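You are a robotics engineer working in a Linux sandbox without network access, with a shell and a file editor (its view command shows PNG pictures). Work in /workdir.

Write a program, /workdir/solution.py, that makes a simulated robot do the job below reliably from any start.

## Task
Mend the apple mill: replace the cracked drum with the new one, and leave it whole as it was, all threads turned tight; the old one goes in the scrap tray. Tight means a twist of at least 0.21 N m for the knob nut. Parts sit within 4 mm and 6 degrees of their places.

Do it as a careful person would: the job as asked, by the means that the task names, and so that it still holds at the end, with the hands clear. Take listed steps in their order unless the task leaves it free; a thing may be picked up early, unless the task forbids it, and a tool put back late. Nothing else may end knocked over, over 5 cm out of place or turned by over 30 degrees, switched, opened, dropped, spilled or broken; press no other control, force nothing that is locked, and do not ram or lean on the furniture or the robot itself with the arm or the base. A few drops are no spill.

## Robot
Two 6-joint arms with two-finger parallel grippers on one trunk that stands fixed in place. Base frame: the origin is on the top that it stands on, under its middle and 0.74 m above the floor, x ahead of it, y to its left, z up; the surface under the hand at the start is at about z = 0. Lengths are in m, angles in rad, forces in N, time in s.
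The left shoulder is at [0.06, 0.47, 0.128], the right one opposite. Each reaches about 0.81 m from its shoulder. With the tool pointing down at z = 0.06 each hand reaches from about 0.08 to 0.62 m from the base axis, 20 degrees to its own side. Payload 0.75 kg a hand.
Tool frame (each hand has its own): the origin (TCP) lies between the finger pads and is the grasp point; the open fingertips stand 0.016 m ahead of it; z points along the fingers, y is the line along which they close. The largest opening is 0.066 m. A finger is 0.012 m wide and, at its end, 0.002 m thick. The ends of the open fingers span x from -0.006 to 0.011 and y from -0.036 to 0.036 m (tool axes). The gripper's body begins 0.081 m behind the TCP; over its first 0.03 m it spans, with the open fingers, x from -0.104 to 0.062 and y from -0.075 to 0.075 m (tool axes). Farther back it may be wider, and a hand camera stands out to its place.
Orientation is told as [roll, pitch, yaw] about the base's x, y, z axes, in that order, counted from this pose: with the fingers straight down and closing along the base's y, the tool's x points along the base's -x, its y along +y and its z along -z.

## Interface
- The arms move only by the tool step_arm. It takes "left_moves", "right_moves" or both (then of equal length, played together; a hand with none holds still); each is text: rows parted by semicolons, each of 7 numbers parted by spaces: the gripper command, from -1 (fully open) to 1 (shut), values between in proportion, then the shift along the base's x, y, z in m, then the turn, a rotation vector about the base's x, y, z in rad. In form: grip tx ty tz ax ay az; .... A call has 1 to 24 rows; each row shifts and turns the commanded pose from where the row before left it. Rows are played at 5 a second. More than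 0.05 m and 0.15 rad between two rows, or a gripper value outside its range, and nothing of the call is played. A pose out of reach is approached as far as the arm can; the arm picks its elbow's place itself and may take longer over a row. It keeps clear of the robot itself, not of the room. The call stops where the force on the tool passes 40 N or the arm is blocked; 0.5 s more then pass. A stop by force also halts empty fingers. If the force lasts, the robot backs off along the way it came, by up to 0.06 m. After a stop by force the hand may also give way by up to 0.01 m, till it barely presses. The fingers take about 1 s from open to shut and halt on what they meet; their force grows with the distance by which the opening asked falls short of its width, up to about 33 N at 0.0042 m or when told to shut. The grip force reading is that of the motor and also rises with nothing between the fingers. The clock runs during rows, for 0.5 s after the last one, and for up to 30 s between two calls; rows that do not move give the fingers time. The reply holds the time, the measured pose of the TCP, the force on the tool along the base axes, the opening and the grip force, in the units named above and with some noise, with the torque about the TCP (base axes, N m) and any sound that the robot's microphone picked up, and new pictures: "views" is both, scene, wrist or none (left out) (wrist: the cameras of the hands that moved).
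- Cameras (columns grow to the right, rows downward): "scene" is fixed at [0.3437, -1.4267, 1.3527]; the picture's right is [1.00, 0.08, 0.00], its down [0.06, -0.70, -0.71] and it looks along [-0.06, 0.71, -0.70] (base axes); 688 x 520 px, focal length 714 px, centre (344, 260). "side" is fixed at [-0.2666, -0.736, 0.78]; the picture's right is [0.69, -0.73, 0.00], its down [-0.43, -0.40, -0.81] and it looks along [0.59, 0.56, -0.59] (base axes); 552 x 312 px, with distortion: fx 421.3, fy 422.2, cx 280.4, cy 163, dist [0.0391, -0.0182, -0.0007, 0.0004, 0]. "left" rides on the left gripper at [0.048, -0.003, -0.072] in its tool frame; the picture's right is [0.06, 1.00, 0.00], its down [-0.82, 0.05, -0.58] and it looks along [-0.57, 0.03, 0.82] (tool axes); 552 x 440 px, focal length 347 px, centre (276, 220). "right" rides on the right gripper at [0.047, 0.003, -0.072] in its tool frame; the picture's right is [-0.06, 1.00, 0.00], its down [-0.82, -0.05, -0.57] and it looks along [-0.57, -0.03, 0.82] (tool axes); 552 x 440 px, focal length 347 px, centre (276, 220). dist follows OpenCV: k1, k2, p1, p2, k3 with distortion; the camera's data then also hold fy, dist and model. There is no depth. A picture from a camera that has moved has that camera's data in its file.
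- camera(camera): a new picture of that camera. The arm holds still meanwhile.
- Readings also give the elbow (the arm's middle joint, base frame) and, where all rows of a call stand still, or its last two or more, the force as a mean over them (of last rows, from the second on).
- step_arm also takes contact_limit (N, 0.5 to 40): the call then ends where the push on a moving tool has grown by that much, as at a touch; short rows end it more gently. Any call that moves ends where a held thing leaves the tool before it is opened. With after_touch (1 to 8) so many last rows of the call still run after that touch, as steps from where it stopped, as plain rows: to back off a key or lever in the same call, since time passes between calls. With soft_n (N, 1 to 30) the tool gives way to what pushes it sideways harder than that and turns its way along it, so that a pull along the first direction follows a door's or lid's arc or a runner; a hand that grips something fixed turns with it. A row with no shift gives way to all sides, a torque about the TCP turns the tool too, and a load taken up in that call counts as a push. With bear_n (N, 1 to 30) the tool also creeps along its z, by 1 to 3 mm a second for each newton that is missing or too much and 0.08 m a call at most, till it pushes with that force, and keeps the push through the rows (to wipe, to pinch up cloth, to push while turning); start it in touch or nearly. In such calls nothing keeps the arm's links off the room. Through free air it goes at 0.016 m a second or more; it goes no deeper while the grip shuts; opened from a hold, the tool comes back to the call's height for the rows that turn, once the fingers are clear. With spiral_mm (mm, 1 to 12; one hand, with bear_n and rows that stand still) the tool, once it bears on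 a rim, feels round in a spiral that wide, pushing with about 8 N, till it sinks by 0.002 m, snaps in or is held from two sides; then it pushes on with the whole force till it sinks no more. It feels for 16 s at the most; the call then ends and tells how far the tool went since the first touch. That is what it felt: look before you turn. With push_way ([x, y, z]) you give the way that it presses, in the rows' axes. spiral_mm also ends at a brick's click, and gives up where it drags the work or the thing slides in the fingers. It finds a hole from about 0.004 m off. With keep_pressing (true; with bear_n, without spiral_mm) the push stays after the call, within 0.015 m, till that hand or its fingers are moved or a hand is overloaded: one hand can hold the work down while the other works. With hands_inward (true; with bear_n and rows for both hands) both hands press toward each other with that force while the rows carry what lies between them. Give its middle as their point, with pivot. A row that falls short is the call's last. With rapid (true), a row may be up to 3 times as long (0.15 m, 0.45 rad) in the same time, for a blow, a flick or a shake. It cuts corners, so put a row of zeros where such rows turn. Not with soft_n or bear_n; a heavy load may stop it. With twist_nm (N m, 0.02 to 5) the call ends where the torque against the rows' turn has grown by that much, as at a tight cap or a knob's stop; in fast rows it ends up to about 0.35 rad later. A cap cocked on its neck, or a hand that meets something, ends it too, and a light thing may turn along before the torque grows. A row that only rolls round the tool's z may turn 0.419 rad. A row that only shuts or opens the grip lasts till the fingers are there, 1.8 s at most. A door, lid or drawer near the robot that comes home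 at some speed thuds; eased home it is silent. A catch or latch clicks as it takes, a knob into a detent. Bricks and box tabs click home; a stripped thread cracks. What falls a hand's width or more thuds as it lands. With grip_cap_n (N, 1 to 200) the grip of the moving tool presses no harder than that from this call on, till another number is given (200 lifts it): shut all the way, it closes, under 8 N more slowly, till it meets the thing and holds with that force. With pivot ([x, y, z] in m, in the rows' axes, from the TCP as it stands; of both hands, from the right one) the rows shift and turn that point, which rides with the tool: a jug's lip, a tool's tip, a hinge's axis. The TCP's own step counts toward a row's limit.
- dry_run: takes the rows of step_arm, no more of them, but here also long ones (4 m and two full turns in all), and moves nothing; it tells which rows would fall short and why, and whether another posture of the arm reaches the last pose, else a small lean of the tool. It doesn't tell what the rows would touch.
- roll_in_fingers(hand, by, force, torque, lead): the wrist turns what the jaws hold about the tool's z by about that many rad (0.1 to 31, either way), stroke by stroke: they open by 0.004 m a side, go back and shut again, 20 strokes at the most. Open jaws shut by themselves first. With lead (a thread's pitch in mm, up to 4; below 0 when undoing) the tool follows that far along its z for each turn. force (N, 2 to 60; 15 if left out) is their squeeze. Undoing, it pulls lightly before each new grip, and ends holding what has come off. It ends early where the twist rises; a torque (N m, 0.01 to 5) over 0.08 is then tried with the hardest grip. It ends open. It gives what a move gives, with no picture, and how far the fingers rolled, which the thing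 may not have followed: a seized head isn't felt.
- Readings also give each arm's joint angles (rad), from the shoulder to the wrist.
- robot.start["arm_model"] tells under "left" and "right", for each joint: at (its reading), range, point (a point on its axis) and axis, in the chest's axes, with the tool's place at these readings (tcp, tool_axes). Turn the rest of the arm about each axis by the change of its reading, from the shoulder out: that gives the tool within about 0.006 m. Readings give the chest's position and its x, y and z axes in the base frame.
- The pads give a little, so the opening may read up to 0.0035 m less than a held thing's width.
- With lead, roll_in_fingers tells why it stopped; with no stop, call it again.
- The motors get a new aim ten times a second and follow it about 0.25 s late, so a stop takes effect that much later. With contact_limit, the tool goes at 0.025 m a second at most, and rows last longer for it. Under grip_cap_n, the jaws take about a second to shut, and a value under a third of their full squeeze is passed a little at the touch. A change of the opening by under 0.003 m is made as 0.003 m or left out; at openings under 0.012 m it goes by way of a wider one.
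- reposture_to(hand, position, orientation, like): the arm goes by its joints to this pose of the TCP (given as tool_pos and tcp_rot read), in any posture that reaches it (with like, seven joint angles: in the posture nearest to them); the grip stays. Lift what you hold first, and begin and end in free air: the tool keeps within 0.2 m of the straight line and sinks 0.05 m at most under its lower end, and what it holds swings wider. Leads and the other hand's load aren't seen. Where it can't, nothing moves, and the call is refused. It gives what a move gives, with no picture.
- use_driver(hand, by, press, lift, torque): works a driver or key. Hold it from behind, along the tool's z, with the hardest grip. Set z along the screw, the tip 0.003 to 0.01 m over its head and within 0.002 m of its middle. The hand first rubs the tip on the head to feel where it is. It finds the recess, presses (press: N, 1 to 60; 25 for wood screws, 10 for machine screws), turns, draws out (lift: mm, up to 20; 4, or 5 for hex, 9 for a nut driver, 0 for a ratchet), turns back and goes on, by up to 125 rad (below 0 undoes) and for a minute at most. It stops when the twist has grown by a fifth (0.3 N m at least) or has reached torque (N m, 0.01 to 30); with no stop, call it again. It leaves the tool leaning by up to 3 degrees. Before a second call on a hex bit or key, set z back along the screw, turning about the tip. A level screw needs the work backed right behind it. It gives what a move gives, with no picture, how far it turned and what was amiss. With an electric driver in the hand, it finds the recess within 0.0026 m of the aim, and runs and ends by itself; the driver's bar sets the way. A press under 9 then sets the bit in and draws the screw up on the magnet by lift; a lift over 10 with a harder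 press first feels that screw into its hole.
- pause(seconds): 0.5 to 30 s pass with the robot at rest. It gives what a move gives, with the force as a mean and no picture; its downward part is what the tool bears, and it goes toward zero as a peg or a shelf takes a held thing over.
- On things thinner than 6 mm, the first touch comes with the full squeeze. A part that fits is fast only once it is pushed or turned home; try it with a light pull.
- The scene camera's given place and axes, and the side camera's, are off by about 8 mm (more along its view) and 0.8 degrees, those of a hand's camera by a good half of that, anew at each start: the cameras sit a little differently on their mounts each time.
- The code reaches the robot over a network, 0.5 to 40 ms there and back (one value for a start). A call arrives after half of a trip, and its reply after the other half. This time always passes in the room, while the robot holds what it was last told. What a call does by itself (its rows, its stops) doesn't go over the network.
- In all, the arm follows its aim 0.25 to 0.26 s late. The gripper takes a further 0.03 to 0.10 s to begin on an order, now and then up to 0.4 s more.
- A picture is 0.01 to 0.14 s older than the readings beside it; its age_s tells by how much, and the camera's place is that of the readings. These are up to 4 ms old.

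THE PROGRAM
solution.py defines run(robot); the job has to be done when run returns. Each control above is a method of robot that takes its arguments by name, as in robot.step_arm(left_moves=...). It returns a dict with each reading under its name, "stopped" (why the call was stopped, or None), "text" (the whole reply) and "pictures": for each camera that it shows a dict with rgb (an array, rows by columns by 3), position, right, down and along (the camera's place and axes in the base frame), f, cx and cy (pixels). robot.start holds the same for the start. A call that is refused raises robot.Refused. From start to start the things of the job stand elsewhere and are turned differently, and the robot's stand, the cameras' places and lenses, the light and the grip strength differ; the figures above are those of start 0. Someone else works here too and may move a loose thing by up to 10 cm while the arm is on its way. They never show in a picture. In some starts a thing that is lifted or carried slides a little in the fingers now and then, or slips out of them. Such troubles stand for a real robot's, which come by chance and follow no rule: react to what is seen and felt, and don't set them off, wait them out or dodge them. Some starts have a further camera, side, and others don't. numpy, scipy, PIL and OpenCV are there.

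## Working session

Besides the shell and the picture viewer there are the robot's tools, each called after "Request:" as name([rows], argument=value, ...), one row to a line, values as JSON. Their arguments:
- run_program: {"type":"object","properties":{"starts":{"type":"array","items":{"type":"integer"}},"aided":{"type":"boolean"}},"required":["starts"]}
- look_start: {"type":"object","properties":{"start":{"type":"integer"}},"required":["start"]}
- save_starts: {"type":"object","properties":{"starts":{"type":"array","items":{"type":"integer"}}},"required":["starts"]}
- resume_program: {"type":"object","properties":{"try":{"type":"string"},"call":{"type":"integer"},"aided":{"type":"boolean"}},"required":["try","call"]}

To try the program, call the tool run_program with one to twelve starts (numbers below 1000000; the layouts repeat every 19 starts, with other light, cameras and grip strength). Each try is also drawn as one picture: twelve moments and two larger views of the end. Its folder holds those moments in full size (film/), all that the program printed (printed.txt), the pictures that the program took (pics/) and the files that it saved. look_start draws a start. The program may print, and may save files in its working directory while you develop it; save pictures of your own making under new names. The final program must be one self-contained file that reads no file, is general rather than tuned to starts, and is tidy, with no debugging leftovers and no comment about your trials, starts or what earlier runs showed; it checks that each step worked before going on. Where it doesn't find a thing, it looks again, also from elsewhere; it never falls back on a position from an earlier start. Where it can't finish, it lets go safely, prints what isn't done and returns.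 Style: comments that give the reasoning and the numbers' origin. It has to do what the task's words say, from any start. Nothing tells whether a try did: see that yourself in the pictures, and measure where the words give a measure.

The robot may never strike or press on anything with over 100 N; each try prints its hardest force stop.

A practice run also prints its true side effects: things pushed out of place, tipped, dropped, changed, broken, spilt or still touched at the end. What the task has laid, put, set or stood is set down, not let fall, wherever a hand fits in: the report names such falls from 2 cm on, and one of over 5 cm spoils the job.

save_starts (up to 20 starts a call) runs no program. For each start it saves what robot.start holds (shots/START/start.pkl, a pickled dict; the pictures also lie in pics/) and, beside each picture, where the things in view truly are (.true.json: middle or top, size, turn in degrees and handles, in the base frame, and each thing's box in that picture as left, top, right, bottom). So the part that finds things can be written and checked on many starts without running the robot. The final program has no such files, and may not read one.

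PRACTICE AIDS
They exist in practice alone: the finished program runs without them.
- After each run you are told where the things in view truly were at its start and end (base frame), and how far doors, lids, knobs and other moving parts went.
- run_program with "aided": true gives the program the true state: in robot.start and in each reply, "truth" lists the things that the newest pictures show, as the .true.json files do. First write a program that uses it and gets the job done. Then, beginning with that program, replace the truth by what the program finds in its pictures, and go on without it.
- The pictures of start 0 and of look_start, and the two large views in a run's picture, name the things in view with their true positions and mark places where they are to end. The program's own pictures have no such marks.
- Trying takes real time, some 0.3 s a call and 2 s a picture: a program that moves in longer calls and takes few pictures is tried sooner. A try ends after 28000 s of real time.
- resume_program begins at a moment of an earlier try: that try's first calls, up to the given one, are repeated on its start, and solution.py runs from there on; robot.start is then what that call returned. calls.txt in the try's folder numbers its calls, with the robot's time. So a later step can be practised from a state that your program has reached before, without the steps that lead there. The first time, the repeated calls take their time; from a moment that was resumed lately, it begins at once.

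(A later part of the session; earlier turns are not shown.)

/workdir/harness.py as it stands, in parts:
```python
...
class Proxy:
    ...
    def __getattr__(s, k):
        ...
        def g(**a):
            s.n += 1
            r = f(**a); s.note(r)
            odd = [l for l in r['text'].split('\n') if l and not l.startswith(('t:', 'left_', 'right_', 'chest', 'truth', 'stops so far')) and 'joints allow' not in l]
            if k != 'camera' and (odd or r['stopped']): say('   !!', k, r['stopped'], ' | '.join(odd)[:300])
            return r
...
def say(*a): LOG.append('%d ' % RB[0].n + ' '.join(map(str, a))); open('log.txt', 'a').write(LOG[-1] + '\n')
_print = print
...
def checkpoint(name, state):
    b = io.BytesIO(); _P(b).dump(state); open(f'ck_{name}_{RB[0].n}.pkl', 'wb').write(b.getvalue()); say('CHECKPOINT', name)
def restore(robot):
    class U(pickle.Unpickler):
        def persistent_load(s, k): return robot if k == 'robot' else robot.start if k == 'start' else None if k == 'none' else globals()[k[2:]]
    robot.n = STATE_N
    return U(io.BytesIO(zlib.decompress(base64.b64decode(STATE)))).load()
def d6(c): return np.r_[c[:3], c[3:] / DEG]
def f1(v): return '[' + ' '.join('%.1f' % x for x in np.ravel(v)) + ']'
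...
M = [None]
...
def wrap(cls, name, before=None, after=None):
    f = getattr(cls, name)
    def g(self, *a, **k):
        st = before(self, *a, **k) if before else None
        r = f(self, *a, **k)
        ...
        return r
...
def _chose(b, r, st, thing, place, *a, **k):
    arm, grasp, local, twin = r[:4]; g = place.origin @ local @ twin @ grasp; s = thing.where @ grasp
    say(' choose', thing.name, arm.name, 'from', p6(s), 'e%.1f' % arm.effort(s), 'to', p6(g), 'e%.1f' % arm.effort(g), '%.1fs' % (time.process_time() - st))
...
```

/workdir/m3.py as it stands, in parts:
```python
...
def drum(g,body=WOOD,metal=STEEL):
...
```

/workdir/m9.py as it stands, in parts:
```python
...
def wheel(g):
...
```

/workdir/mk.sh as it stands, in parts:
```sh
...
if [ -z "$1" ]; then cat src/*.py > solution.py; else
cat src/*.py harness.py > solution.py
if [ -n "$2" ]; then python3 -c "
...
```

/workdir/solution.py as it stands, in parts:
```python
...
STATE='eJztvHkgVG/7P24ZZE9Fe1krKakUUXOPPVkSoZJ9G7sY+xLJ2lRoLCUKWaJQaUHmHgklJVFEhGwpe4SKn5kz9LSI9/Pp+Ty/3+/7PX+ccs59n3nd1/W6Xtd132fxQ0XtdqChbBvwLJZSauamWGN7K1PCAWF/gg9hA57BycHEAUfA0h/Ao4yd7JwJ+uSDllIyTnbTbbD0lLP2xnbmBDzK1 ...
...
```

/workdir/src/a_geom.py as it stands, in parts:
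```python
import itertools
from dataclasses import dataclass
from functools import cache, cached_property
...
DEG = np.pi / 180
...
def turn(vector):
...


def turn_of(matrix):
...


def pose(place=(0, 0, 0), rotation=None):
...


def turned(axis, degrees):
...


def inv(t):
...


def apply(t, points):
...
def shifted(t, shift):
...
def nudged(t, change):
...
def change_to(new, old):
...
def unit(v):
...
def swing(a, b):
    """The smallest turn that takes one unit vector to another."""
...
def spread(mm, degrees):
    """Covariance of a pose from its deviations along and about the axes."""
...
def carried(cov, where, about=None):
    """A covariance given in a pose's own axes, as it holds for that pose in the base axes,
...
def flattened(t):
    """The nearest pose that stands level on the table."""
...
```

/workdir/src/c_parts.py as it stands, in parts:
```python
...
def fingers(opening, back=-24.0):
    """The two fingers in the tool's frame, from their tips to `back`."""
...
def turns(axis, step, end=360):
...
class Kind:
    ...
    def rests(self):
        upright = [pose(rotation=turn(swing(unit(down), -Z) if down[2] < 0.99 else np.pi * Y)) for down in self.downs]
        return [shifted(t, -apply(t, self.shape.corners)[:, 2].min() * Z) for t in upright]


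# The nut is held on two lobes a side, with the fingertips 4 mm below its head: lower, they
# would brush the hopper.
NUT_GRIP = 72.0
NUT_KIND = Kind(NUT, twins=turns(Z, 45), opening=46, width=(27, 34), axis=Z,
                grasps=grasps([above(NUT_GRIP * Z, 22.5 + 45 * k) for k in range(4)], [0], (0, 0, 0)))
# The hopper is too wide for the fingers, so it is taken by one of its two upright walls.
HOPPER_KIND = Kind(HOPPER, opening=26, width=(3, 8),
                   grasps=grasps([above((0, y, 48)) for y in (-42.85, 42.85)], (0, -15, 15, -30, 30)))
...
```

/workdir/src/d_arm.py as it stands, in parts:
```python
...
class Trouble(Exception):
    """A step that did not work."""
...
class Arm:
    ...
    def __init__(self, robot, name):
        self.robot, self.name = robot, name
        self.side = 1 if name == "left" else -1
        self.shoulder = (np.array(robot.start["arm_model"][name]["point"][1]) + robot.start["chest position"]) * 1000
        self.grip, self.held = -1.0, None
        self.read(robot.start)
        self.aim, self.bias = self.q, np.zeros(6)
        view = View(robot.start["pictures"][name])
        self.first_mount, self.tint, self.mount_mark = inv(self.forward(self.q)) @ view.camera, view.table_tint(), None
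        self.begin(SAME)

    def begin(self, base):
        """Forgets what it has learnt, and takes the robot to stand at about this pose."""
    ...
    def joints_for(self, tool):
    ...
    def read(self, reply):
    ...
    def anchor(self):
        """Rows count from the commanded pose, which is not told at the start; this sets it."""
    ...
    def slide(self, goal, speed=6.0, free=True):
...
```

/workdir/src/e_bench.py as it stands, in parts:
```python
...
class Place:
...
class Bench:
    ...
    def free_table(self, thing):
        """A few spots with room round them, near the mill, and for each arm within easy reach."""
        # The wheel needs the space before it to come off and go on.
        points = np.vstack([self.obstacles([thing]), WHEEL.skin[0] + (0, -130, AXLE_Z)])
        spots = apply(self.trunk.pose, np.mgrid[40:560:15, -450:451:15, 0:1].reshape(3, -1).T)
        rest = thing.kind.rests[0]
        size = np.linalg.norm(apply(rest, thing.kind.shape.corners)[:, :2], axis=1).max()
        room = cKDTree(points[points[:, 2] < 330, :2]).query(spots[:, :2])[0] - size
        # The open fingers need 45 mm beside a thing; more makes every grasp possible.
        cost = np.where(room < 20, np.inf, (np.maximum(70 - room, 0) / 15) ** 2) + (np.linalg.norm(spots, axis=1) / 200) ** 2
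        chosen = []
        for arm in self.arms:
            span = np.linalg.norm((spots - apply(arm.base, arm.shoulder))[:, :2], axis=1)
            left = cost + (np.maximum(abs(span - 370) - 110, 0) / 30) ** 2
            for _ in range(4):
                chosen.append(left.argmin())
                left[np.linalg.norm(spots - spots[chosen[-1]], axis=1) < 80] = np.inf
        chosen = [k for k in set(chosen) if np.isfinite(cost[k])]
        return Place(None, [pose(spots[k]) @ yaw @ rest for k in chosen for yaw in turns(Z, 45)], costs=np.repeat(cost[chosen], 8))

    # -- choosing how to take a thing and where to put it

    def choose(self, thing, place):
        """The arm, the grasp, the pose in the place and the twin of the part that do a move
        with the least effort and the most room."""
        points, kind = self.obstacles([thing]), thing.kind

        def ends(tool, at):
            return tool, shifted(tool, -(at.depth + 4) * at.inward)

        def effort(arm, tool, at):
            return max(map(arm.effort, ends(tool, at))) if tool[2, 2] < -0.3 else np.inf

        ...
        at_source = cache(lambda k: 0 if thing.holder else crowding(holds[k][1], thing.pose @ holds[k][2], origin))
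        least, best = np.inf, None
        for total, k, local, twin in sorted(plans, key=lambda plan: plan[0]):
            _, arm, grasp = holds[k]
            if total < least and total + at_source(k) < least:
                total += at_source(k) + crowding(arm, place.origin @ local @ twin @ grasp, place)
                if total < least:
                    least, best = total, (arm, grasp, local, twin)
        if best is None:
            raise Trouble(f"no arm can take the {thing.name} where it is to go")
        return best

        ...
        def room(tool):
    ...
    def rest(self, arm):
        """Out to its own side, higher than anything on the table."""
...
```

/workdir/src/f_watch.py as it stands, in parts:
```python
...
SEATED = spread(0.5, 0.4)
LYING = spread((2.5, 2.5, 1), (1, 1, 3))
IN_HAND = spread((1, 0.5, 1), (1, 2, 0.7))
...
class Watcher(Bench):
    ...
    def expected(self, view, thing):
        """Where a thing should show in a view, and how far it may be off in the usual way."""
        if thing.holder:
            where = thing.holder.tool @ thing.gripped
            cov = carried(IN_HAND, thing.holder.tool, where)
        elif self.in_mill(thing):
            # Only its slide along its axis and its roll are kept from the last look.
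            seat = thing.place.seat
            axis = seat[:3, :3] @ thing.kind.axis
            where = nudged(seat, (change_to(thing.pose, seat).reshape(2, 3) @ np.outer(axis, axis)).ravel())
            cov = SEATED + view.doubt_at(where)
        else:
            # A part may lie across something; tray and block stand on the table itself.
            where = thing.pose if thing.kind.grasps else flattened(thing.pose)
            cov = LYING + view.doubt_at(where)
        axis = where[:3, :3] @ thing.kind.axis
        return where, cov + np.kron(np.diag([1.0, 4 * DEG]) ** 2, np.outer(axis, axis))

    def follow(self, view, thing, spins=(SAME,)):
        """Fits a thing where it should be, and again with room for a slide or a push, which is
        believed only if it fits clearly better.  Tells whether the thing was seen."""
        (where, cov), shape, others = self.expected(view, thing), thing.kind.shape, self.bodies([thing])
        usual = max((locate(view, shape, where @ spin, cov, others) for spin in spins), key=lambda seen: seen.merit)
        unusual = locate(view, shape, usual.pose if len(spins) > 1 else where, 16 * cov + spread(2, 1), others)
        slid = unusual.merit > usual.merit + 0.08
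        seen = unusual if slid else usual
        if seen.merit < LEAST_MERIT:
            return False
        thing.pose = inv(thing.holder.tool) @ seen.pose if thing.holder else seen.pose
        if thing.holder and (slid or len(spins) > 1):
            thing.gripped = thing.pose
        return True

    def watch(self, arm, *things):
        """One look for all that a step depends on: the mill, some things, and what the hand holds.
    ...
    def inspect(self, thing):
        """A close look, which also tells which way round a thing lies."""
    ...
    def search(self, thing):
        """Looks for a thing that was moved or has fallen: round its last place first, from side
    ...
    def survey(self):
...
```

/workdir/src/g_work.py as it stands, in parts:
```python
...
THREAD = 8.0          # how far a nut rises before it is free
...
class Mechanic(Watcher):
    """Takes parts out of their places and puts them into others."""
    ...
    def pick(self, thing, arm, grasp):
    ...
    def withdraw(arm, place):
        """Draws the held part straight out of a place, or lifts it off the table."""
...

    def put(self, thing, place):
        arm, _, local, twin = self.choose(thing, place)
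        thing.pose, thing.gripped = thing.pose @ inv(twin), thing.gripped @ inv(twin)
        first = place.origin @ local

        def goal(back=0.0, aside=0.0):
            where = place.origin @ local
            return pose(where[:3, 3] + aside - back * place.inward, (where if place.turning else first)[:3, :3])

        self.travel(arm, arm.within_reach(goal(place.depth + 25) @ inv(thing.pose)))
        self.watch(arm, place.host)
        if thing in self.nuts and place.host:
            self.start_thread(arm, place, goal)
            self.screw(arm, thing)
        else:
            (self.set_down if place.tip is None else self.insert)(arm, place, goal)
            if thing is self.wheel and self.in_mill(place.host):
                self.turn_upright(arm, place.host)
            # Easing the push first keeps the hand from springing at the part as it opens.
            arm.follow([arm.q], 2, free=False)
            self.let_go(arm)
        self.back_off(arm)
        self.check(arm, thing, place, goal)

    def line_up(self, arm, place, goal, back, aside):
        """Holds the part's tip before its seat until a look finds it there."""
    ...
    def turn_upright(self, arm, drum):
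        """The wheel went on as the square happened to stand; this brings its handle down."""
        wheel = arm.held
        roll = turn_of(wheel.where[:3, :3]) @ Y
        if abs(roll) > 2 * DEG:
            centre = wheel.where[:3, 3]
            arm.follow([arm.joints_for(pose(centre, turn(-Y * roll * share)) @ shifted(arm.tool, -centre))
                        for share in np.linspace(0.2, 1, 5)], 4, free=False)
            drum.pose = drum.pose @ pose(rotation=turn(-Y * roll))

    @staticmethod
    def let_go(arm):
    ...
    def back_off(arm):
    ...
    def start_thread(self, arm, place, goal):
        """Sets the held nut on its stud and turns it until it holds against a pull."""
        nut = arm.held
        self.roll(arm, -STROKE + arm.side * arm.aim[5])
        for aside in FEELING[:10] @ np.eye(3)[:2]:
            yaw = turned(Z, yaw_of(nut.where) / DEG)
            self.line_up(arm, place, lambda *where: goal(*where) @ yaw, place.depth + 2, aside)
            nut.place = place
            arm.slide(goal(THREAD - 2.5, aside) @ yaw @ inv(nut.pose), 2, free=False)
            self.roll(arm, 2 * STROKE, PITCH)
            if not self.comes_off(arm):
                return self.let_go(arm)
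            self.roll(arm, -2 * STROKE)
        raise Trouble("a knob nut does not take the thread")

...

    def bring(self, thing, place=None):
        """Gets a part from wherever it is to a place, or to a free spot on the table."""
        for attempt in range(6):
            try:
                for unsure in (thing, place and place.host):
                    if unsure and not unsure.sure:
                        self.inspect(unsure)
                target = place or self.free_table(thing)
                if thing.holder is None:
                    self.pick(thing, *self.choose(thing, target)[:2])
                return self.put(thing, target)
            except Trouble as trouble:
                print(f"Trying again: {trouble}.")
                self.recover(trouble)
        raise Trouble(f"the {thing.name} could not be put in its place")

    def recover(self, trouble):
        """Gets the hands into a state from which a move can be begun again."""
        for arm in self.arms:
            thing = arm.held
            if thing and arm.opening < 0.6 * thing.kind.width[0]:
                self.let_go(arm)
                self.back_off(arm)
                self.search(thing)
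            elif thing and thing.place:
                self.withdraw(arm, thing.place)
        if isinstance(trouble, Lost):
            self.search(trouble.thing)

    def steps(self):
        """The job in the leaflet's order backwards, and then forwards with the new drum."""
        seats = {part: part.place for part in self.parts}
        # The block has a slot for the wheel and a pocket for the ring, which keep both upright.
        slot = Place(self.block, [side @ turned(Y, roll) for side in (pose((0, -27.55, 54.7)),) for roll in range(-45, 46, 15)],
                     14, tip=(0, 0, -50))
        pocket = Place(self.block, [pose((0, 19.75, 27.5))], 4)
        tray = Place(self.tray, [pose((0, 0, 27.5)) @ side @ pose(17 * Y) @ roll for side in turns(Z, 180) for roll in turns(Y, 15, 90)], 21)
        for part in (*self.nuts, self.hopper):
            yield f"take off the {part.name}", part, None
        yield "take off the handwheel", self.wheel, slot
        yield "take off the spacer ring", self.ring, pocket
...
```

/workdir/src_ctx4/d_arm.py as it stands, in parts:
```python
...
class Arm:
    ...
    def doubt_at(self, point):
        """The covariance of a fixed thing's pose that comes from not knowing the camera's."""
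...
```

```bash
cd /workdir; cp -r src src_ctx5; python3 - <<'E'
import re
def sub(f,a,b,n=1):
    s=open(f).read(); assert s.count(a)>=1,(f,a); open(f,'w').write(s.replace(a,b) if n==0 else s.replace(a,b,n))
sub('src/a_geom.py','from dataclasses import dataclass','from dataclasses import dataclass, replace')
sub('src/d_arm.py','''                self.aim, self.bias = self.q, np.zeros(6)
            if self.held''','''                # A stop moves the commanded pose to the measured one, from which the arm would sag.
                self.anchor()
            if self.held''')
sub('src/e_bench.py','np.mgrid[40:560:15','np.mgrid[40:521:15')
sub('src/f_watch.py','''        """Where a thing should show in a view, and how far it may be off in the usual way."""
        if thing.holder:
            where = thing.holder.tool @ thing.gripped
            cov = carried(IN_HAND, thing.holder.tool, where)
''','''        """Where a thing should show in a view, how far it may be off in the usual way, and how
        much farther after a slide or a push."""
        if thing.holder:
            where = thing.holder.tool @ thing.gripped
            cov = carried(IN_HAND, thing.holder.tool, where)
            more = 15 * cov + spread(2, 1)
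''')
sub('src/f_watch.py','''            cov = SEATED + view.doubt_at(where)
        else:
            # A part may lie across something; tray and block stand on the table itself.
            where = thing.pose if thing.kind.grasps else flattened(thing.pose)
            cov = LYING + view.doubt_at(where)
        axis = where[:3, :3] @ thing.kind.axis
        return where, cov + np.kron(np.diag([1.0, 4 * DEG]) ** 2, np.outer(axis, axis))
''','''            cov, more = SEATED + view.doubt_at(where), spread(4, 3)
        else:
            # The table tells a thing's tilt better than a picture does.
            where = thing.kind.levelled(thing.pose) if thing.kind.grasps else flattened(thing.pose)
            cov, more = LYING + view.doubt_at(where), spread((10, 10, 3), (0.3, 0.3, 10))
        axis = where[:3, :3] @ thing.kind.axis
        free = np.kron(np.diag([1.0, 4 * DEG]) ** 2, np.outer(axis, axis))
        return where, cov + free, more + 15 * free
''')
sub('src/f_watch.py','''        (where, cov), shape, others =''','''        (where, cov, more), shape, others =''')
sub('src/f_watch.py','16 * cov + spread(2, 1), others)','cov + more, others)')
sub('src/f_watch.py','LYING = spread((2.5, 2.5, 1), (1, 1, 3))','LYING = spread((2.5, 2.5, 1), (0.4, 0.4, 3))')
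sub('src/c_parts.py','''        return [shifted(t, -apply(t, self.shape.corners)[:, 2].min() * Z) for t in upright]
''','''        return [shifted(t, -apply(t, self.shape.corners)[:, 2].min() * Z) for t in upright]

    def levelled(self, where):
        """A pose on the table without the small tilt that its measuring gave it."""
        for down in self.downs:
            tilt = swing(where[:3, :3] @ unit(down), -Z)
            if np.linalg.norm(tilt) < 4 * DEG:
                return nudged(where, np.r_[0, 0, 0, tilt])
        return where
''')
sub('src/e_bench.py','''        with the least effort and the most room."""''','''        with the least effort and the most room; None if no arm can do it."""''')
sub('src/e_bench.py','''        if best is None:
            raise Trouble(f"no arm can take the {thing.name} where it is to go")
        return best''','''        return best''')
sub('src/g_work.py','''    def put(self, thing, place):
        arm, _, local, twin = self.choose(thing, place)
''','''    def put(self, thing, place, arm, local, twin):
''')
sub('src/g_work.py','''        wheel = arm.held
        roll = turn_of(wheel.where[:3, :3]) @ Y
        if abs(roll) > 2 * DEG:
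            centre = wheel.where[:3, 3]
            arm.follow([arm.joints_for(pose(centre, turn(-Y * roll * share)) @ shifted(arm.tool, -centre))
                        for share in np.linspace(0.2, 1, 5)], 4, free=False)
            drum.pose = drum.pose @ pose(rotation=turn(-Y * roll))
''','''        for _ in range(4):
            roll = turn_of(drum.pose[:3, :3]) @ Y
            if abs(roll) < 2.5 * DEG:
                return
            centre, start = drum.pose[:3, 3], arm.tool
            arm.follow([arm.joints_for(pose(centre, turn(-Y * roll * share)) @ shifted(start, -centre))
                        for share in np.linspace(0.2, 1, 5)], 2, free=False)
            drum.pose = drum.pose @ pose(rotation=turn(Y * change_to(arm.tool, start)[4] / 2))
            self.watch(arm, drum)
''')
sub('src/g_work.py','''            self.line_up(arm, place, lambda *where: goal(*where) @ yaw, place.depth + 2, aside)
            nut.place = place
            arm.slide(goal(THREAD - 2.5, aside) @ yaw @ inv(nut.pose), 2, free=False)
''','''            self.line_up(arm, place, lambda *where: goal(*where) @ yaw, place.depth + 5, aside)
            nut.place = place
            tool = goal(THREAD - 2.5, aside) @ yaw @ inv(nut.pose)
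            arm.slide(tool, 2, free=False)
            # With its foot on the stud, a nut that sits askew swivels straight in the fingers.
            arm.slide(nudged(tool, np.r_[(goal(0, aside) - tool)[:2, 3], 0, swing(tool[:3, 2], -Z)]), 2, free=False)
''')
s=open('src/g_work.py').read()
a=s.index('    def bring(self'); 
s=s[:a]+'''    def bring(self, thing, place=None):
        """Gets a part from wherever it is to a place, or to a free spot on the table."""
        for _ in range(10):
            try:
                for unsure in (thing, place and place.host):
                    if unsure and not unsure.sure:
                        self.inspect(unsure)
                if thing.holder is None:
                    self.pick(thing, *self.plan(thing, place)[1:3])
                target, arm, _, local, twin = self.plan(thing, place)
                self.put(thing, target, arm, local, twin)
                if place in (None, target):
                    return
            except Trouble as trouble:
                print(f"Trying again: {trouble}.")
                self.recover(trouble)
        raise Trouble(f"the {thing.name} could not be put in its place")

    def plan(self, thing, place):
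        """The next move toward a place: straight there if it can be, else to the table for a new grip."""
        for target in ([place] if place else []) + [self.free_table(thing)]:
            choice = self.choose(thing, target)
            if choice:
                return target, *choice
        raise Trouble(f"no arm can take the {thing.name} where it is to go")

    def recover(self, trouble):
        """Gets the hands into a state from which a move can be begun again."""
        for arm in self.arms:
            thing = arm.held
            if thing and arm.opening < 0.6 * thing.kind.width[0]:
                self.let_go(arm)
                self.back_off(arm)
                self.search(thing)
            elif thing and thing.place:
                self.withdraw(arm, thing.place)
        if isinstance(trouble, Lost):
            self.search(trouble.thing)

    def steps(self):
        """The job in the leaflet's order backwards, and then forwards with the new drum."""
        # The block has a slot for the wheel and a pocket for the ring, which keep both upright.
        slot = Place(self.block, [pose((0, -27.55, 54.7)) @ turned(Y, roll) for roll in range(-45, 46, 15)], 14, tip=(0, 0, -50))
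        pocket = Place(self.block, [pose((0, 19.75, 27.5))], 4)
        tray = Place(self.tray, [pose((0, 0, 27.5)) @ side @ pose(17 * Y) @ roll for side in turns(Z, 180) for roll in turns(Y, 15, 90)], 21)
        return [*((part, None) for part in (*self.nuts, self.hopper)),
                (self.wheel, slot), (self.ring, pocket), *((cap, None) for cap in self.caps),
                (self.old_drum, tray), (self.new_drum, self.old_drum.place),
                *((cap, cap.place) for cap in self.caps),
                *((part, replace(part.place, host=self.new_drum)) for part in (self.ring, self.wheel)),
                *((part, part.place) for part in (self.hopper, *self.nuts))]
'''
open('src/g_work.py','w').write(s)
sub('harness.py','''    arm, grasp, local, twin = r[:4];''','''    if r is None: return say(' choose', thing.name, 'NONE')
    arm, grasp, local, twin = r[:4];''')
sub('harness.py',"' | '.join(odd)[:300])","' | '.join(odd)[:400])")
E
cat > exp16.py <<'E'
wrap(Mechanic,'close_on',after=lambda arm,r,st,thing,*a:say('  closed %.1f'%arm.opening,'F %.0f'%arm.squeeze)); Mechanic.close_on=staticmethod(Mechanic.close_on)
wrap(Arm,'slide',after=lambda arm,r,st,goal,speed=6,free=True:None if free else say('  push miss',f1(d6(change_to(arm.tool,goal))),'F',f1(arm.force)))
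wrap(Mechanic,'roll',after=lambda arm,r,st,angle,*a,**k:say('  roll %.3f'%angle,'tq %.2f lag %.3f z %.1f open %.1f'%(arm.torque[2],arm.aim[5]-arm.q[5],arm.tool[2,3],arm.opening),f1(arm.force)) if arm.grip>0 else None); Mechanic.roll=staticmethod(Mechanic.roll)
def print(*a): say('PRINT', *a)
def run(robot):
    robot=begin(robot); t0=time.process_time(); k=-1
    try:
        if STATE: b,M[0],k0,steps=restore(robot)
        else: b=Mechanic(robot); b.survey(); k0=0; steps=b.steps()
        for k,(part,place) in enumerate(steps):
            if k<k0: continue
            checkpoint('s%02d'%k,(b,M[0],k,steps)); say('STEP',k,part.name,'t',robot.t)
            b.bring(part,place)
        for a in b.arms: b.rest(a)
        print('DONE t',robot.t,'cpu %.0f'%(time.process_time()-t0)); _print('DONE')
    except Exception as e: print('FAILED step',k,traceback.format_exc()[-600:]); _print('FAILED',k,e)
E
./mk.sh exp16.py
```

```text
(no output)
```

Request:
run_program(starts=[1,2,3,4,5,6,7,9,10,11,12,13], aided=true)

```text
start 1: the simulator could not run this start; take another

start 2: the program ran to its end; ended at 1837 s after 863 calls; force stops 0; side effects: none; picture: runs/036_start2/film.png
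truly, at the start (base frame, m): new drum middle [0.068, 0.224, 0.024], turned 24.0 degrees; spacer ring middle [0.255, -0.133, 0.089], turned 90.0 degrees; handwheel middle [0.255, -0.164, 0.09], turned 90.0 degrees; bearing cap middle [0.255, -0.002, 0.104], turned -90.0 degrees; bearing cap middle [0.255, -0.118, 0.104], turned -90.0 degrees; wooden hopper middle [0.255, -0.06, 0.146], turned -90.0 degrees; knob nut middle [0.291, -0.002, 0.166], turned -90.0 degrees; knob nut middle [0.219, -0.118, 0.166], turned -90.0 degrees; cracked drum middle [0.255, -0.077, 0.09], turned -90.0 degrees; scrap tray inside top [0.43, 0.2, 0.004], turned -90.0 degrees; drum stand middle [0.229, 0.178, 0.018], turned -115.0 degrees; slotted block middle [0.23, -0.322, 0.009], turned -90.0 degrees; scrap tray middle [0.43, 0.2, 0.013], turned -90.0 degrees
truly, at the end (base frame, m): new drum middle [0.254, -0.075, 0.09], turned -90.0 degrees; handwheel middle [0.254, -0.161, 0.089], turned 0.0 degrees; bearing cap middle [0.255, -0.002, 0.104], turned -90.0 degrees; bearing cap middle [0.255, -0.118, 0.104], turned -90.0 degrees; wooden hopper middle [0.256, -0.06, 0.146], turned -90.0 degrees; knob nut middle [0.291, -0.002, 0.166], turned -30.0 degrees; knob nut middle [0.219, -0.118, 0.166], turned 58.0 degrees; cracked drum middle [0.42, 0.2, 0.028], turned -90.0 degrees; slotted block middle [0.231, -0.322, 0.009], turned -89.0 degrees; leaflet middle [0.589, -0.407, 0.133], turned -90.0 degrees
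DONE

start 3: the program ran to its end; ended at 2018 s after 970 calls; force stops 0; side effects: none; picture: runs/036_start3/film.png
truly, at the start (base frame, m): new drum middle [0.093, 0.165, 0.024], turned 67.0 degrees; handwheel middle [0.255, -0.064, 0.09], turned 90.0 degrees; bearing cap middle [0.255, 0.098, 0.104], turned -90.0 degrees; bearing cap middle [0.255, -0.018, 0.104], turned -90.0 degrees; wooden hopper middle [0.255, 0.04, 0.146], turned -90.0 degrees; knob nut middle [0.291, 0.098, 0.166], turned -90.0 degrees; knob nut middle [0.219, -0.018, 0.166], turned -90.0 degrees; cracked drum middle [0.255, 0.023, 0.09], turned -90.0 degrees; scrap tray inside top [0.43, 0.3, 0.004], turned -90.0 degrees; drum stand middle [0.27, 0.29, 0.018], turned -90.0 degrees; scrap tray middle [0.43, 0.3, 0.013], turned -90.0 degrees; leaflet middle [0.507, -0.256, 0.133], turned -106.0 degrees; slotted block middle [0.23, -0.222, 0.009], turned -90.0 degrees
truly, at the end (base frame, m): new drum middle [0.255, 0.023, 0.09], turned -90.0 degrees; handwheel middle [0.254, -0.064, 0.089], turned 0.0 degrees; bearing cap middle [0.255, 0.098, 0.104], turned -90.0 degrees; bearing cap middle [0.255, -0.018, 0.104], turned -90.0 degrees; wooden hopper middle [0.256, 0.04, 0.146], turned -90.0 degrees; knob nut middle [0.291, 0.098, 0.166], turned -63.0 degrees; knob nut middle [0.219, -0.018, 0.166], turned -22.0 degrees; cracked drum middle [0.454, 0.299, 0.027], turned -90.0 degrees; scrap tray inside top [0.43, 0.3, 0.004], turned -90.0 degrees; drum stand middle [0.27, 0.29, 0.018], turned -90.0 degrees; scrap tray middle [0.43, 0.3, 0.013], turned -90.0 degrees; leaflet middle [0.507, -0.256, 0.133], turned -106.0 degrees; slotted block middle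 [0.23, -0.222, 0.009], turned -90.0 degrees
DONE

start 4: the program ran to its end; ended at 2004 s after 936 calls; force stops 0; side effects: none; picture: runs/036_start4/film.png
truly, at the start (base frame, m): new drum middle [0.104, -0.141, 0.024], turned -105.0 degrees; spacer ring middle [0.255, -0.133, 0.089], turned 90.0 degrees; handwheel middle [0.255, -0.164, 0.09], turned 90.0 degrees; bearing cap middle [0.255, -0.002, 0.104], turned -90.0 degrees; bearing cap middle [0.255, -0.118, 0.104], turned -90.0 degrees; wooden hopper middle [0.255, -0.06, 0.146], turned -90.0 degrees; knob nut middle [0.291, -0.002, 0.166], turned -90.0 degrees; knob nut middle [0.219, -0.118, 0.166], turned -90.0 degrees; cracked drum middle [0.255, -0.077, 0.09], turned -90.0 degrees; scrap tray inside top [0.43, 0.2, 0.004], turned -90.0 degrees; drum stand middle [0.27, 0.19, 0.018], turned -90.0 degrees; slotted block middle [0.23, -0.322, 0.009], turned -90.0 degrees; scrap tray middle [0.43, 0.2, 0.013], turned -90.0 degrees
truly, at the end (base frame, m): new drum middle [0.255, -0.075, 0.09], turned -90.0 degrees; spacer ring middle [0.254, -0.131, 0.089], turned 0.0 degrees; handwheel middle [0.254, -0.161, 0.089], turned 0.0 degrees; bearing cap middle [0.255, -0.002, 0.104], turned -90.0 degrees; bearing cap middle [0.255, -0.118, 0.104], turned -90.0 degrees; wooden hopper middle [0.256, -0.06, 0.146], turned -90.0 degrees; knob nut middle [0.291, -0.002, 0.166], turned -77.0 degrees; knob nut middle [0.219, -0.118, 0.166], turned 17.0 degrees; cracked drum middle [0.454, 0.197, 0.027], turned -90.0 degrees; leaflet middle [0.553, -0.437, 0.133], turned -93.0 degrees; slotted block middle [0.229, -0.323, 0.009], turned -90.0 degrees; drum stand middle [0.27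, 0.19, 0.018], turned -90.0 degrees
DONE

start 5: the program ran to its end; ended at 1989 s after 952 calls; force stops 0; side effects: none; picture: runs/036_start5/film.png
truly, at the start (base frame, m): new drum middle [0.039, 0.2, 0.024], turned -125.0 degrees; spacer ring middle [0.255, 0.068, 0.089], turned 90.0 degrees; handwheel middle [0.255, 0.036, 0.09], turned 90.0 degrees; bearing cap middle [0.255, 0.198, 0.104], turned -90.0 degrees; bearing cap middle [0.255, 0.082, 0.104], turned -90.0 degrees; wooden hopper middle [0.255, 0.14, 0.146], turned -90.0 degrees; knob nut middle [0.291, 0.198, 0.166], turned -90.0 degrees; knob nut middle [0.219, 0.082, 0.166], turned -90.0 degrees; scrap tray inside top [0.43, 0.4, 0.004], turned -90.0 degrees; drum stand middle [0.27, 0.39, 0.018], turned -90.0 degrees; scrap tray middle [0.43, 0.4, 0.013], turned -90.0 degrees; leaflet middle [0.519, -0.225, 0.133], turned -90.0 degrees
truly, at the end (base frame, m): new drum middle [0.255, 0.123, 0.09], turned -90.0 degrees; spacer ring middle [0.256, 0.068, 0.089], turned 0.0 degrees; handwheel middle [0.256, 0.034, 0.089], turned 180.0 degrees; bearing cap middle [0.256, 0.197, 0.104], turned -90.0 degrees; bearing cap middle [0.255, 0.081, 0.104], turned -90.0 degrees; wooden hopper middle [0.256, 0.14, 0.146], turned -90.0 degrees; knob nut middle [0.291, 0.198, 0.166], turned 34.0 degrees; knob nut middle [0.219, 0.082, 0.166], turned 108.0 degrees; cracked drum middle [0.444, 0.4, 0.027], turned -90.0 degrees; scrap tray inside top [0.43, 0.4, 0.004], turned -90.0 degrees; drum stand middle [0.27, 0.39, 0.018], turned -90.0 degrees; scrap tray middle [0.43, 0.4, 0.013], turned -90.0 degrees; leaflet middle [0.519, -0.225, 0.133], turned -90.0 degrees
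DONE

start 6: the program ran to its end; ended at 1626 s after 779 calls; force stops 0; side effects: none; picture: runs/036_start6/film.png
truly, at the start (base frame, m): new drum middle [0.139, 0.218, 0.028], turned 33.0 degrees; handwheel middle [0.255, -0.064, 0.09], turned 90.0 degrees; bearing cap middle [0.255, 0.098, 0.104], turned -90.0 degrees; bearing cap middle [0.255, -0.018, 0.104], turned -90.0 degrees; wooden hopper middle [0.255, 0.04, 0.146], turned -90.0 degrees; knob nut middle [0.291, 0.098, 0.166], turned -90.0 degrees; knob nut middle [0.219, -0.018, 0.166], turned -90.0 degrees; cracked drum middle [0.255, 0.023, 0.09], turned -90.0 degrees; scrap tray inside top [0.43, 0.3, 0.004], turned -90.0 degrees; drum stand middle [0.231, 0.216, 0.018], turned -81.0 degrees; leaflet middle [0.5, -0.366, 0.133], turned -96.0 degrees; scrap tray middle [0.43, 0.3, 0.013], turned -90.0 degrees; slotted block middle [0.23, -0.222, 0.009], turned -90.0 degrees
truly, at the end (base frame, m): new drum middle [0.255, 0.026, 0.09], turned -90.0 degrees; spacer ring middle [0.255, -0.033, 0.089], turned 1.0 degrees; handwheel middle [0.23, -0.263, 0.054], turned 170.0 degrees; bearing cap middle [0.255, 0.099, 0.104], turned -90.0 degrees; bearing cap middle [0.255, -0.018, 0.104], turned -90.0 degrees; wooden hopper middle [0.041, -0.223, 0.028], turned 0.0 degrees; knob nut middle [0.413, 0.106, 0.04], turned -135.0 degrees; knob nut middle [0.115, -0.088, 0.04], turned -90.0 degrees; cracked drum middle [0.43, 0.3, 0.027], turned -90.0 degrees; scrap tray inside top [0.43, 0.299, 0.004], turned -90.0 degrees; slotted block middle [0.23, -0.222, 0.009], turned -90.0 degrees; scrap tray middle [0.43, 0.299, 0.013], turned -90.0 degrees; drum stand middle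 [0.231, 0.217, 0.018], turned -81.0 degrees
FAILED 11 the spacer ring is nowhere to be seen

start 7: the program ran to its end; ended at 1818 s after 860 calls; force stops 0; side effects: none; picture: runs/036_start7/film.png
truly, at the start (base frame, m): new drum middle [0.02, 0.255, 0.026], turned 146.0 degrees; handwheel middle [0.155, -0.114, 0.09], turned 90.0 degrees; bearing cap middle [0.155, 0.048, 0.104], turned -90.0 degrees; bearing cap middle [0.155, -0.068, 0.104], turned -90.0 degrees; wooden hopper middle [0.155, -0.01, 0.146], turned -90.0 degrees; knob nut middle [0.191, 0.048, 0.166], turned -90.0 degrees; knob nut middle [0.119, -0.068, 0.166], turned -90.0 degrees; cracked drum middle [0.155, -0.027, 0.09], turned -90.0 degrees; scrap tray inside top [0.33, 0.25, 0.004], turned -90.0 degrees; scrap tray middle [0.33, 0.25, 0.013], turned -90.0 degrees; drum stand middle [0.137, 0.259, 0.018], turned -88.0 degrees; leaflet middle [0.464, -0.21, 0.133], turned -104.0 degrees; slotted block middle [0.13, -0.272, 0.009], turned -90.0 degrees
truly, at the end (base frame, m): new drum middle [0.155, -0.026, 0.09], turned -90.0 degrees; handwheel middle [0.155, -0.112, 0.089], turned 0.0 degrees; bearing cap middle [0.155, 0.048, 0.104], turned -90.0 degrees; bearing cap middle [0.155, -0.068, 0.104], turned -90.0 degrees; wooden hopper middle [0.155, -0.011, 0.146], turned -90.0 degrees; knob nut middle [0.191, 0.048, 0.166], turned -37.0 degrees; knob nut middle [0.119, -0.068, 0.166], turned -21.0 degrees; cracked drum middle [0.316, 0.25, 0.027], turned -90.0 degrees; scrap tray inside top [0.33, 0.25, 0.004], turned -90.0 degrees; leaflet middle [0.468, -0.212, 0.133], turned -105.0 degrees; scrap tray middle [0.33, 0.25, 0.013], turned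 -90.0 degrees; slotted block middle [0.13, -0.273, 0.009], turned -90.0 degrees; drum stand middle [0.137, 0.259, 0.018], turned -88.0 degrees
DONE

start 9: the simulator could not run this start; take another

start 10: the program ran to its end; ended at 1866 s after 909 calls; force stops 0; side effects: none; picture: runs/036_start10/film.png
truly, at the start (base frame, m): new drum middle [0.064, 0.208, 0.024], turned 98.0 degrees; handwheel middle [0.255, 0.036, 0.09], turned 90.0 degrees; bearing cap middle [0.255, 0.198, 0.104], turned -90.0 degrees; bearing cap middle [0.255, 0.082, 0.104], turned -90.0 degrees; wooden hopper middle [0.255, 0.14, 0.146], turned -90.0 degrees; knob nut middle [0.291, 0.198, 0.166], turned -90.0 degrees; knob nut middle [0.219, 0.082, 0.166], turned -90.0 degrees; cracked drum middle [0.255, 0.123, 0.09], turned -90.0 degrees; scrap tray inside top [0.43, 0.4, 0.004], turned -90.0 degrees; drum stand middle [0.27, 0.39, 0.018], turned -90.0 degrees; scrap tray middle [0.43, 0.4, 0.013], turned -90.0 degrees
truly, at the end (base frame, m): new drum middle [0.255, 0.123, 0.09], turned -90.0 degrees; spacer ring middle [0.255, 0.066, 0.089], turned 180.0 degrees; handwheel middle [0.254, 0.036, 0.09], turned 180.0 degrees; bearing cap middle [0.255, 0.198, 0.104], turned -90.0 degrees; bearing cap middle [0.255, 0.081, 0.104], turned -90.0 degrees; wooden hopper middle [0.254, 0.139, 0.146], turned -90.0 degrees; knob nut middle [0.291, 0.198, 0.166], turned -57.0 degrees; knob nut middle [0.219, 0.082, 0.166], turned 14.0 degrees; cracked drum middle [0.417, 0.4, 0.027], turned -90.0 degrees; scrap tray inside top [0.43, 0.4, 0.004], turned -90.0 degrees; drum stand middle [0.27, 0.39, 0.018], turned -90.0 degrees; scrap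 tray middle [0.43, 0.4, 0.013], turned -90.0 degrees
DONE

start 11: the program ran to its end; ended at 1948 s after 935 calls; force stops 0; side effects: none; picture: runs/036_start11/film.png
truly, at the start (base frame, m): new drum middle [0.172, 0.119, 0.024], turned 7.0 degrees; spacer ring middle [0.255, -0.083, 0.089], turned 90.0 degrees; handwheel middle [0.255, -0.114, 0.09], turned 90.0 degrees; bearing cap middle [0.255, 0.048, 0.104], turned -90.0 degrees; bearing cap middle [0.255, -0.068, 0.104], turned -90.0 degrees; wooden hopper middle [0.255, -0.01, 0.146], turned -90.0 degrees; knob nut middle [0.291, 0.048, 0.166], turned -90.0 degrees; knob nut middle [0.219, -0.068, 0.166], turned -90.0 degrees; cracked drum middle [0.255, -0.027, 0.09], turned -90.0 degrees; scrap tray inside top [0.43, 0.25, 0.004], turned -90.0 degrees; drum stand middle [0.27, 0.24, 0.018], turned -90.0 degrees; slotted block middle [0.23, -0.272, 0.009], turned -90.0 degrees; scrap tray middle [0.43, 0.25, 0.013], turned -90.0 degrees; leaflet middle [0.536, -0.262, 0.133], turned -93.0 degrees
truly, at the end (base frame, m): new drum middle [0.254, -0.025, 0.09], turned -90.0 degrees; spacer ring middle [0.255, -0.081, 0.089], turned 0.0 degrees; handwheel middle [0.255, -0.112, 0.089], turned 0.0 degrees; bearing cap middle [0.255, 0.049, 0.104], turned -90.0 degrees; bearing cap middle [0.255, -0.067, 0.104], turned -90.0 degrees; wooden hopper middle [0.256, -0.009, 0.146], turned -90.0 degrees; knob nut middle [0.291, 0.048, 0.166], turned -70.0 degrees; knob nut middle [0.117, -0.18, 0.04], turned -90.0 degrees; cracked drum middle [0.453, 0.25, 0.027], turned -90.0 degrees; scrap tray inside top [0.43, 0.25, 0.004], turned -90.0 degrees; slotted block middle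 [0.229, -0.272, 0.009], turned -90.0 degrees; drum stand middle [0.27, 0.24, 0.018], turned -90.0 degrees; scrap tray middle [0.43, 0.25, 0.013], turned -90.0 degrees
FAILED 14 the knob nut is nowhere to be seen

start 12: the program ran to its end; ended at 2086 s after 1009 calls; force stops 0; side effects: none; picture: runs/036_start12/film.png
truly, at the start (base frame, m): new drum middle [0.126, -0.058, 0.024], turned -104.0 degrees; spacer ring middle [0.255, -0.133, 0.089], turned 90.0 degrees; handwheel middle [0.255, -0.164, 0.09], turned 90.0 degrees; bearing cap middle [0.255, -0.002, 0.104], turned -90.0 degrees; bearing cap middle [0.255, -0.118, 0.104], turned -90.0 degrees; wooden hopper middle [0.255, -0.06, 0.146], turned -90.0 degrees; knob nut middle [0.291, -0.002, 0.166], turned -90.0 degrees; knob nut middle [0.219, -0.118, 0.166], turned -90.0 degrees; cracked drum middle [0.255, -0.077, 0.09], turned -90.0 degrees; scrap tray inside top [0.43, 0.2, 0.004], turned -90.0 degrees; drum stand middle [0.27, 0.19, 0.018], turned -90.0 degrees; slotted block middle [0.23, -0.322, 0.009], turned -90.0 degrees; scrap tray middle [0.43, 0.2, 0.013], turned -90.0 degrees; leaflet middle [0.559, -0.371, 0.133], turned -75.0 degrees
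truly, at the end (base frame, m): new drum middle [0.255, -0.075, 0.09], turned -90.0 degrees; spacer ring middle [0.255, -0.131, 0.089], turned 180.0 degrees; handwheel middle [0.256, -0.162, 0.089], turned 180.0 degrees; bearing cap middle [0.255, -0.001, 0.104], turned -90.0 degrees; bearing cap middle [0.255, -0.117, 0.104], turned -90.0 degrees; wooden hopper middle [0.255, -0.06, 0.146], turned -90.0 degrees; knob nut middle [0.291, -0.002, 0.166], turned -77.0 degrees; knob nut middle [0.219, -0.118, 0.166], turned 16.0 degrees; cracked drum middle [0.429, 0.2, 0.027], turned -90.0 degrees; scrap tray inside top [0.43, 0.2, 0.004], turned -90.0 degrees; leaflet middle [0.559, -0.371, 0.133], turned -75.0 degrees; slotted block middle [0.229, -0.323, 0.009], turned -90.0 degrees; drum stand middle [0.27, 0.19, 0.018], turned -90.0 degrees
DONE

start 13: the simulator could not run this start; take another
```

```bash
cd /workdir
ls -d runs/036*; for d in runs/036*; do echo "== $d"; [ -f $d/log.txt ] && { ls -l --time-style=full-iso $d/log.txt | awk '{print $7}'; grep -h "PRINT\|!!" $d/log.txt | grep -v "torque against\|twist" | cut -c1-190; }; done
```

```text
runs/036_start1
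runs/036_start10
runs/036_start11
runs/036_start12
runs/036_start13
runs/036_start2
runs/036_start3
runs/036_start4
runs/036_start5
runs/036_start6
runs/036_start7
runs/036_start9
== runs/036_start1
03:24:28.938259337
== runs/036_start10
04:12:58.987190729
496 PRINT Trying again: the bearing cap does not come free.
804    !! step_arm stopped in row 23 (left hand): the torque grew by the amount asked; the commanded pose is now the measured one stopped in row 23 (left hand): the torque grew by the amount
890    !! step_arm stopped in row 23 (left hand): the torque grew by the amount asked; the commanded pose is now the measured one stopped in row 23 (left hand): the torque grew by the amount
909 PRINT DONE t 1865.9 cpu 172
== runs/036_start11
04:15:04.490129655
846    !! step_arm stopped in row 23 (left hand): the torque grew by the amount asked; the commanded pose is now the measured one stopped in row 23 (left hand): the torque grew by the amount
862 PRINT Trying again: the knob nut is not where it was.
935 PRINT FAILED step 14 un_path>.Lost: the knob nut is not where it was
== runs/036_start12
04:18:22.388352403
901    !! step_arm stopped in row 23 (left hand): the torque grew by the amount asked; the commanded pose is now the measured one stopped in row 23 (left hand): the torque grew by the amount
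991    !! step_arm stopped in row 23 (right hand): the torque grew by the amount asked; the commanded pose is now the measured one stopped in row 23 (right hand): the torque grew by the amou
1009 PRINT DONE t 2085.8 cpu 195
== runs/036_start13
03:24:29.046259332
== runs/036_start2
04:13:42.944641331
519    !! step_arm stopped in row 5 (right hand): the held thing left the tool; the commanded pose is now the measured one stopped in row 5 (right hand): the held thing left the tool; the co
520 PRINT Trying again: the bearing cap has slipped out of the fingers.
776    !! step_arm stopped in row 23 (right hand): the torque grew by the amount asked; the commanded pose is now the measured one stopped in row 23 (right hand): the torque grew by the amou
845    !! step_arm stopped in row 23 (right hand): the torque grew by the amount asked; the commanded pose is now the measured one stopped in row 23 (right hand): the torque grew by the amou
863 PRINT DONE t 1837.0 cpu 184
== runs/036_start3
04:17:47.013474270
534 PRINT Trying again: the bearing cap does not come free.
864    !! step_arm stopped in row 23 (left hand): the torque grew by the amount asked; the commanded pose is now the measured one stopped in row 23 (left hand): the torque grew by the amount
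954    !! step_arm stopped in row 23 (right hand): the torque grew by the amount asked; the commanded pose is now the measured one stopped in row 23 (right hand): the torque grew by the amou
970 PRINT DONE t 2018.2 cpu 186
== runs/036_start4
04:17:08.192870033
512 PRINT Trying again: the bearing cap is not home.
841    !! step_arm stopped in row 23 (right hand): the torque grew by the amount asked; the commanded pose is now the measured one stopped in row 23 (right hand): the torque grew by the amou
920    !! step_arm stopped in row 23 (right hand): the torque grew by the amount asked; the commanded pose is now the measured one stopped in row 23 (right hand): the torque grew by the amou
936 PRINT DONE t 2004.3 cpu 199
== runs/036_start5
04:16:41.555626680
843    !! step_arm stopped in row 23 (left hand): the torque grew by the amount asked; the commanded pose is now the measured one stopped in row 23 (left hand): the torque grew by the amount
935    !! step_arm stopped in row 23 (left hand): the torque grew by the amount asked; the commanded pose is now the measured one stopped in row 23 (left hand): the torque grew by the amount
952 PRINT DONE t 1988.8 cpu 187
== runs/036_start6
04:07:46.862148351
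425 PRINT Trying again: the cracked drum is not where it was.
703 PRINT Trying again: the spacer ring is not where it was.
779 PRINT FAILED step 11 h>.Lost: the spacer ring is not where it was
== runs/036_start7
04:12:53.662135244
762    !! step_arm stopped in row 23 (left hand): the torque grew by the amount asked; the commanded pose is now the measured one stopped in row 23 (left hand): the torque grew by the amount
844    !! step_arm stopped in row 23 (right hand): the torque grew by the amount asked; the commanded pose is now the measured one stopped in row 23 (right hand): the torque grew by the amou
860 PRINT DONE t 1817.6 cpu 174
== runs/036_start9
03:24:29.234259324
```

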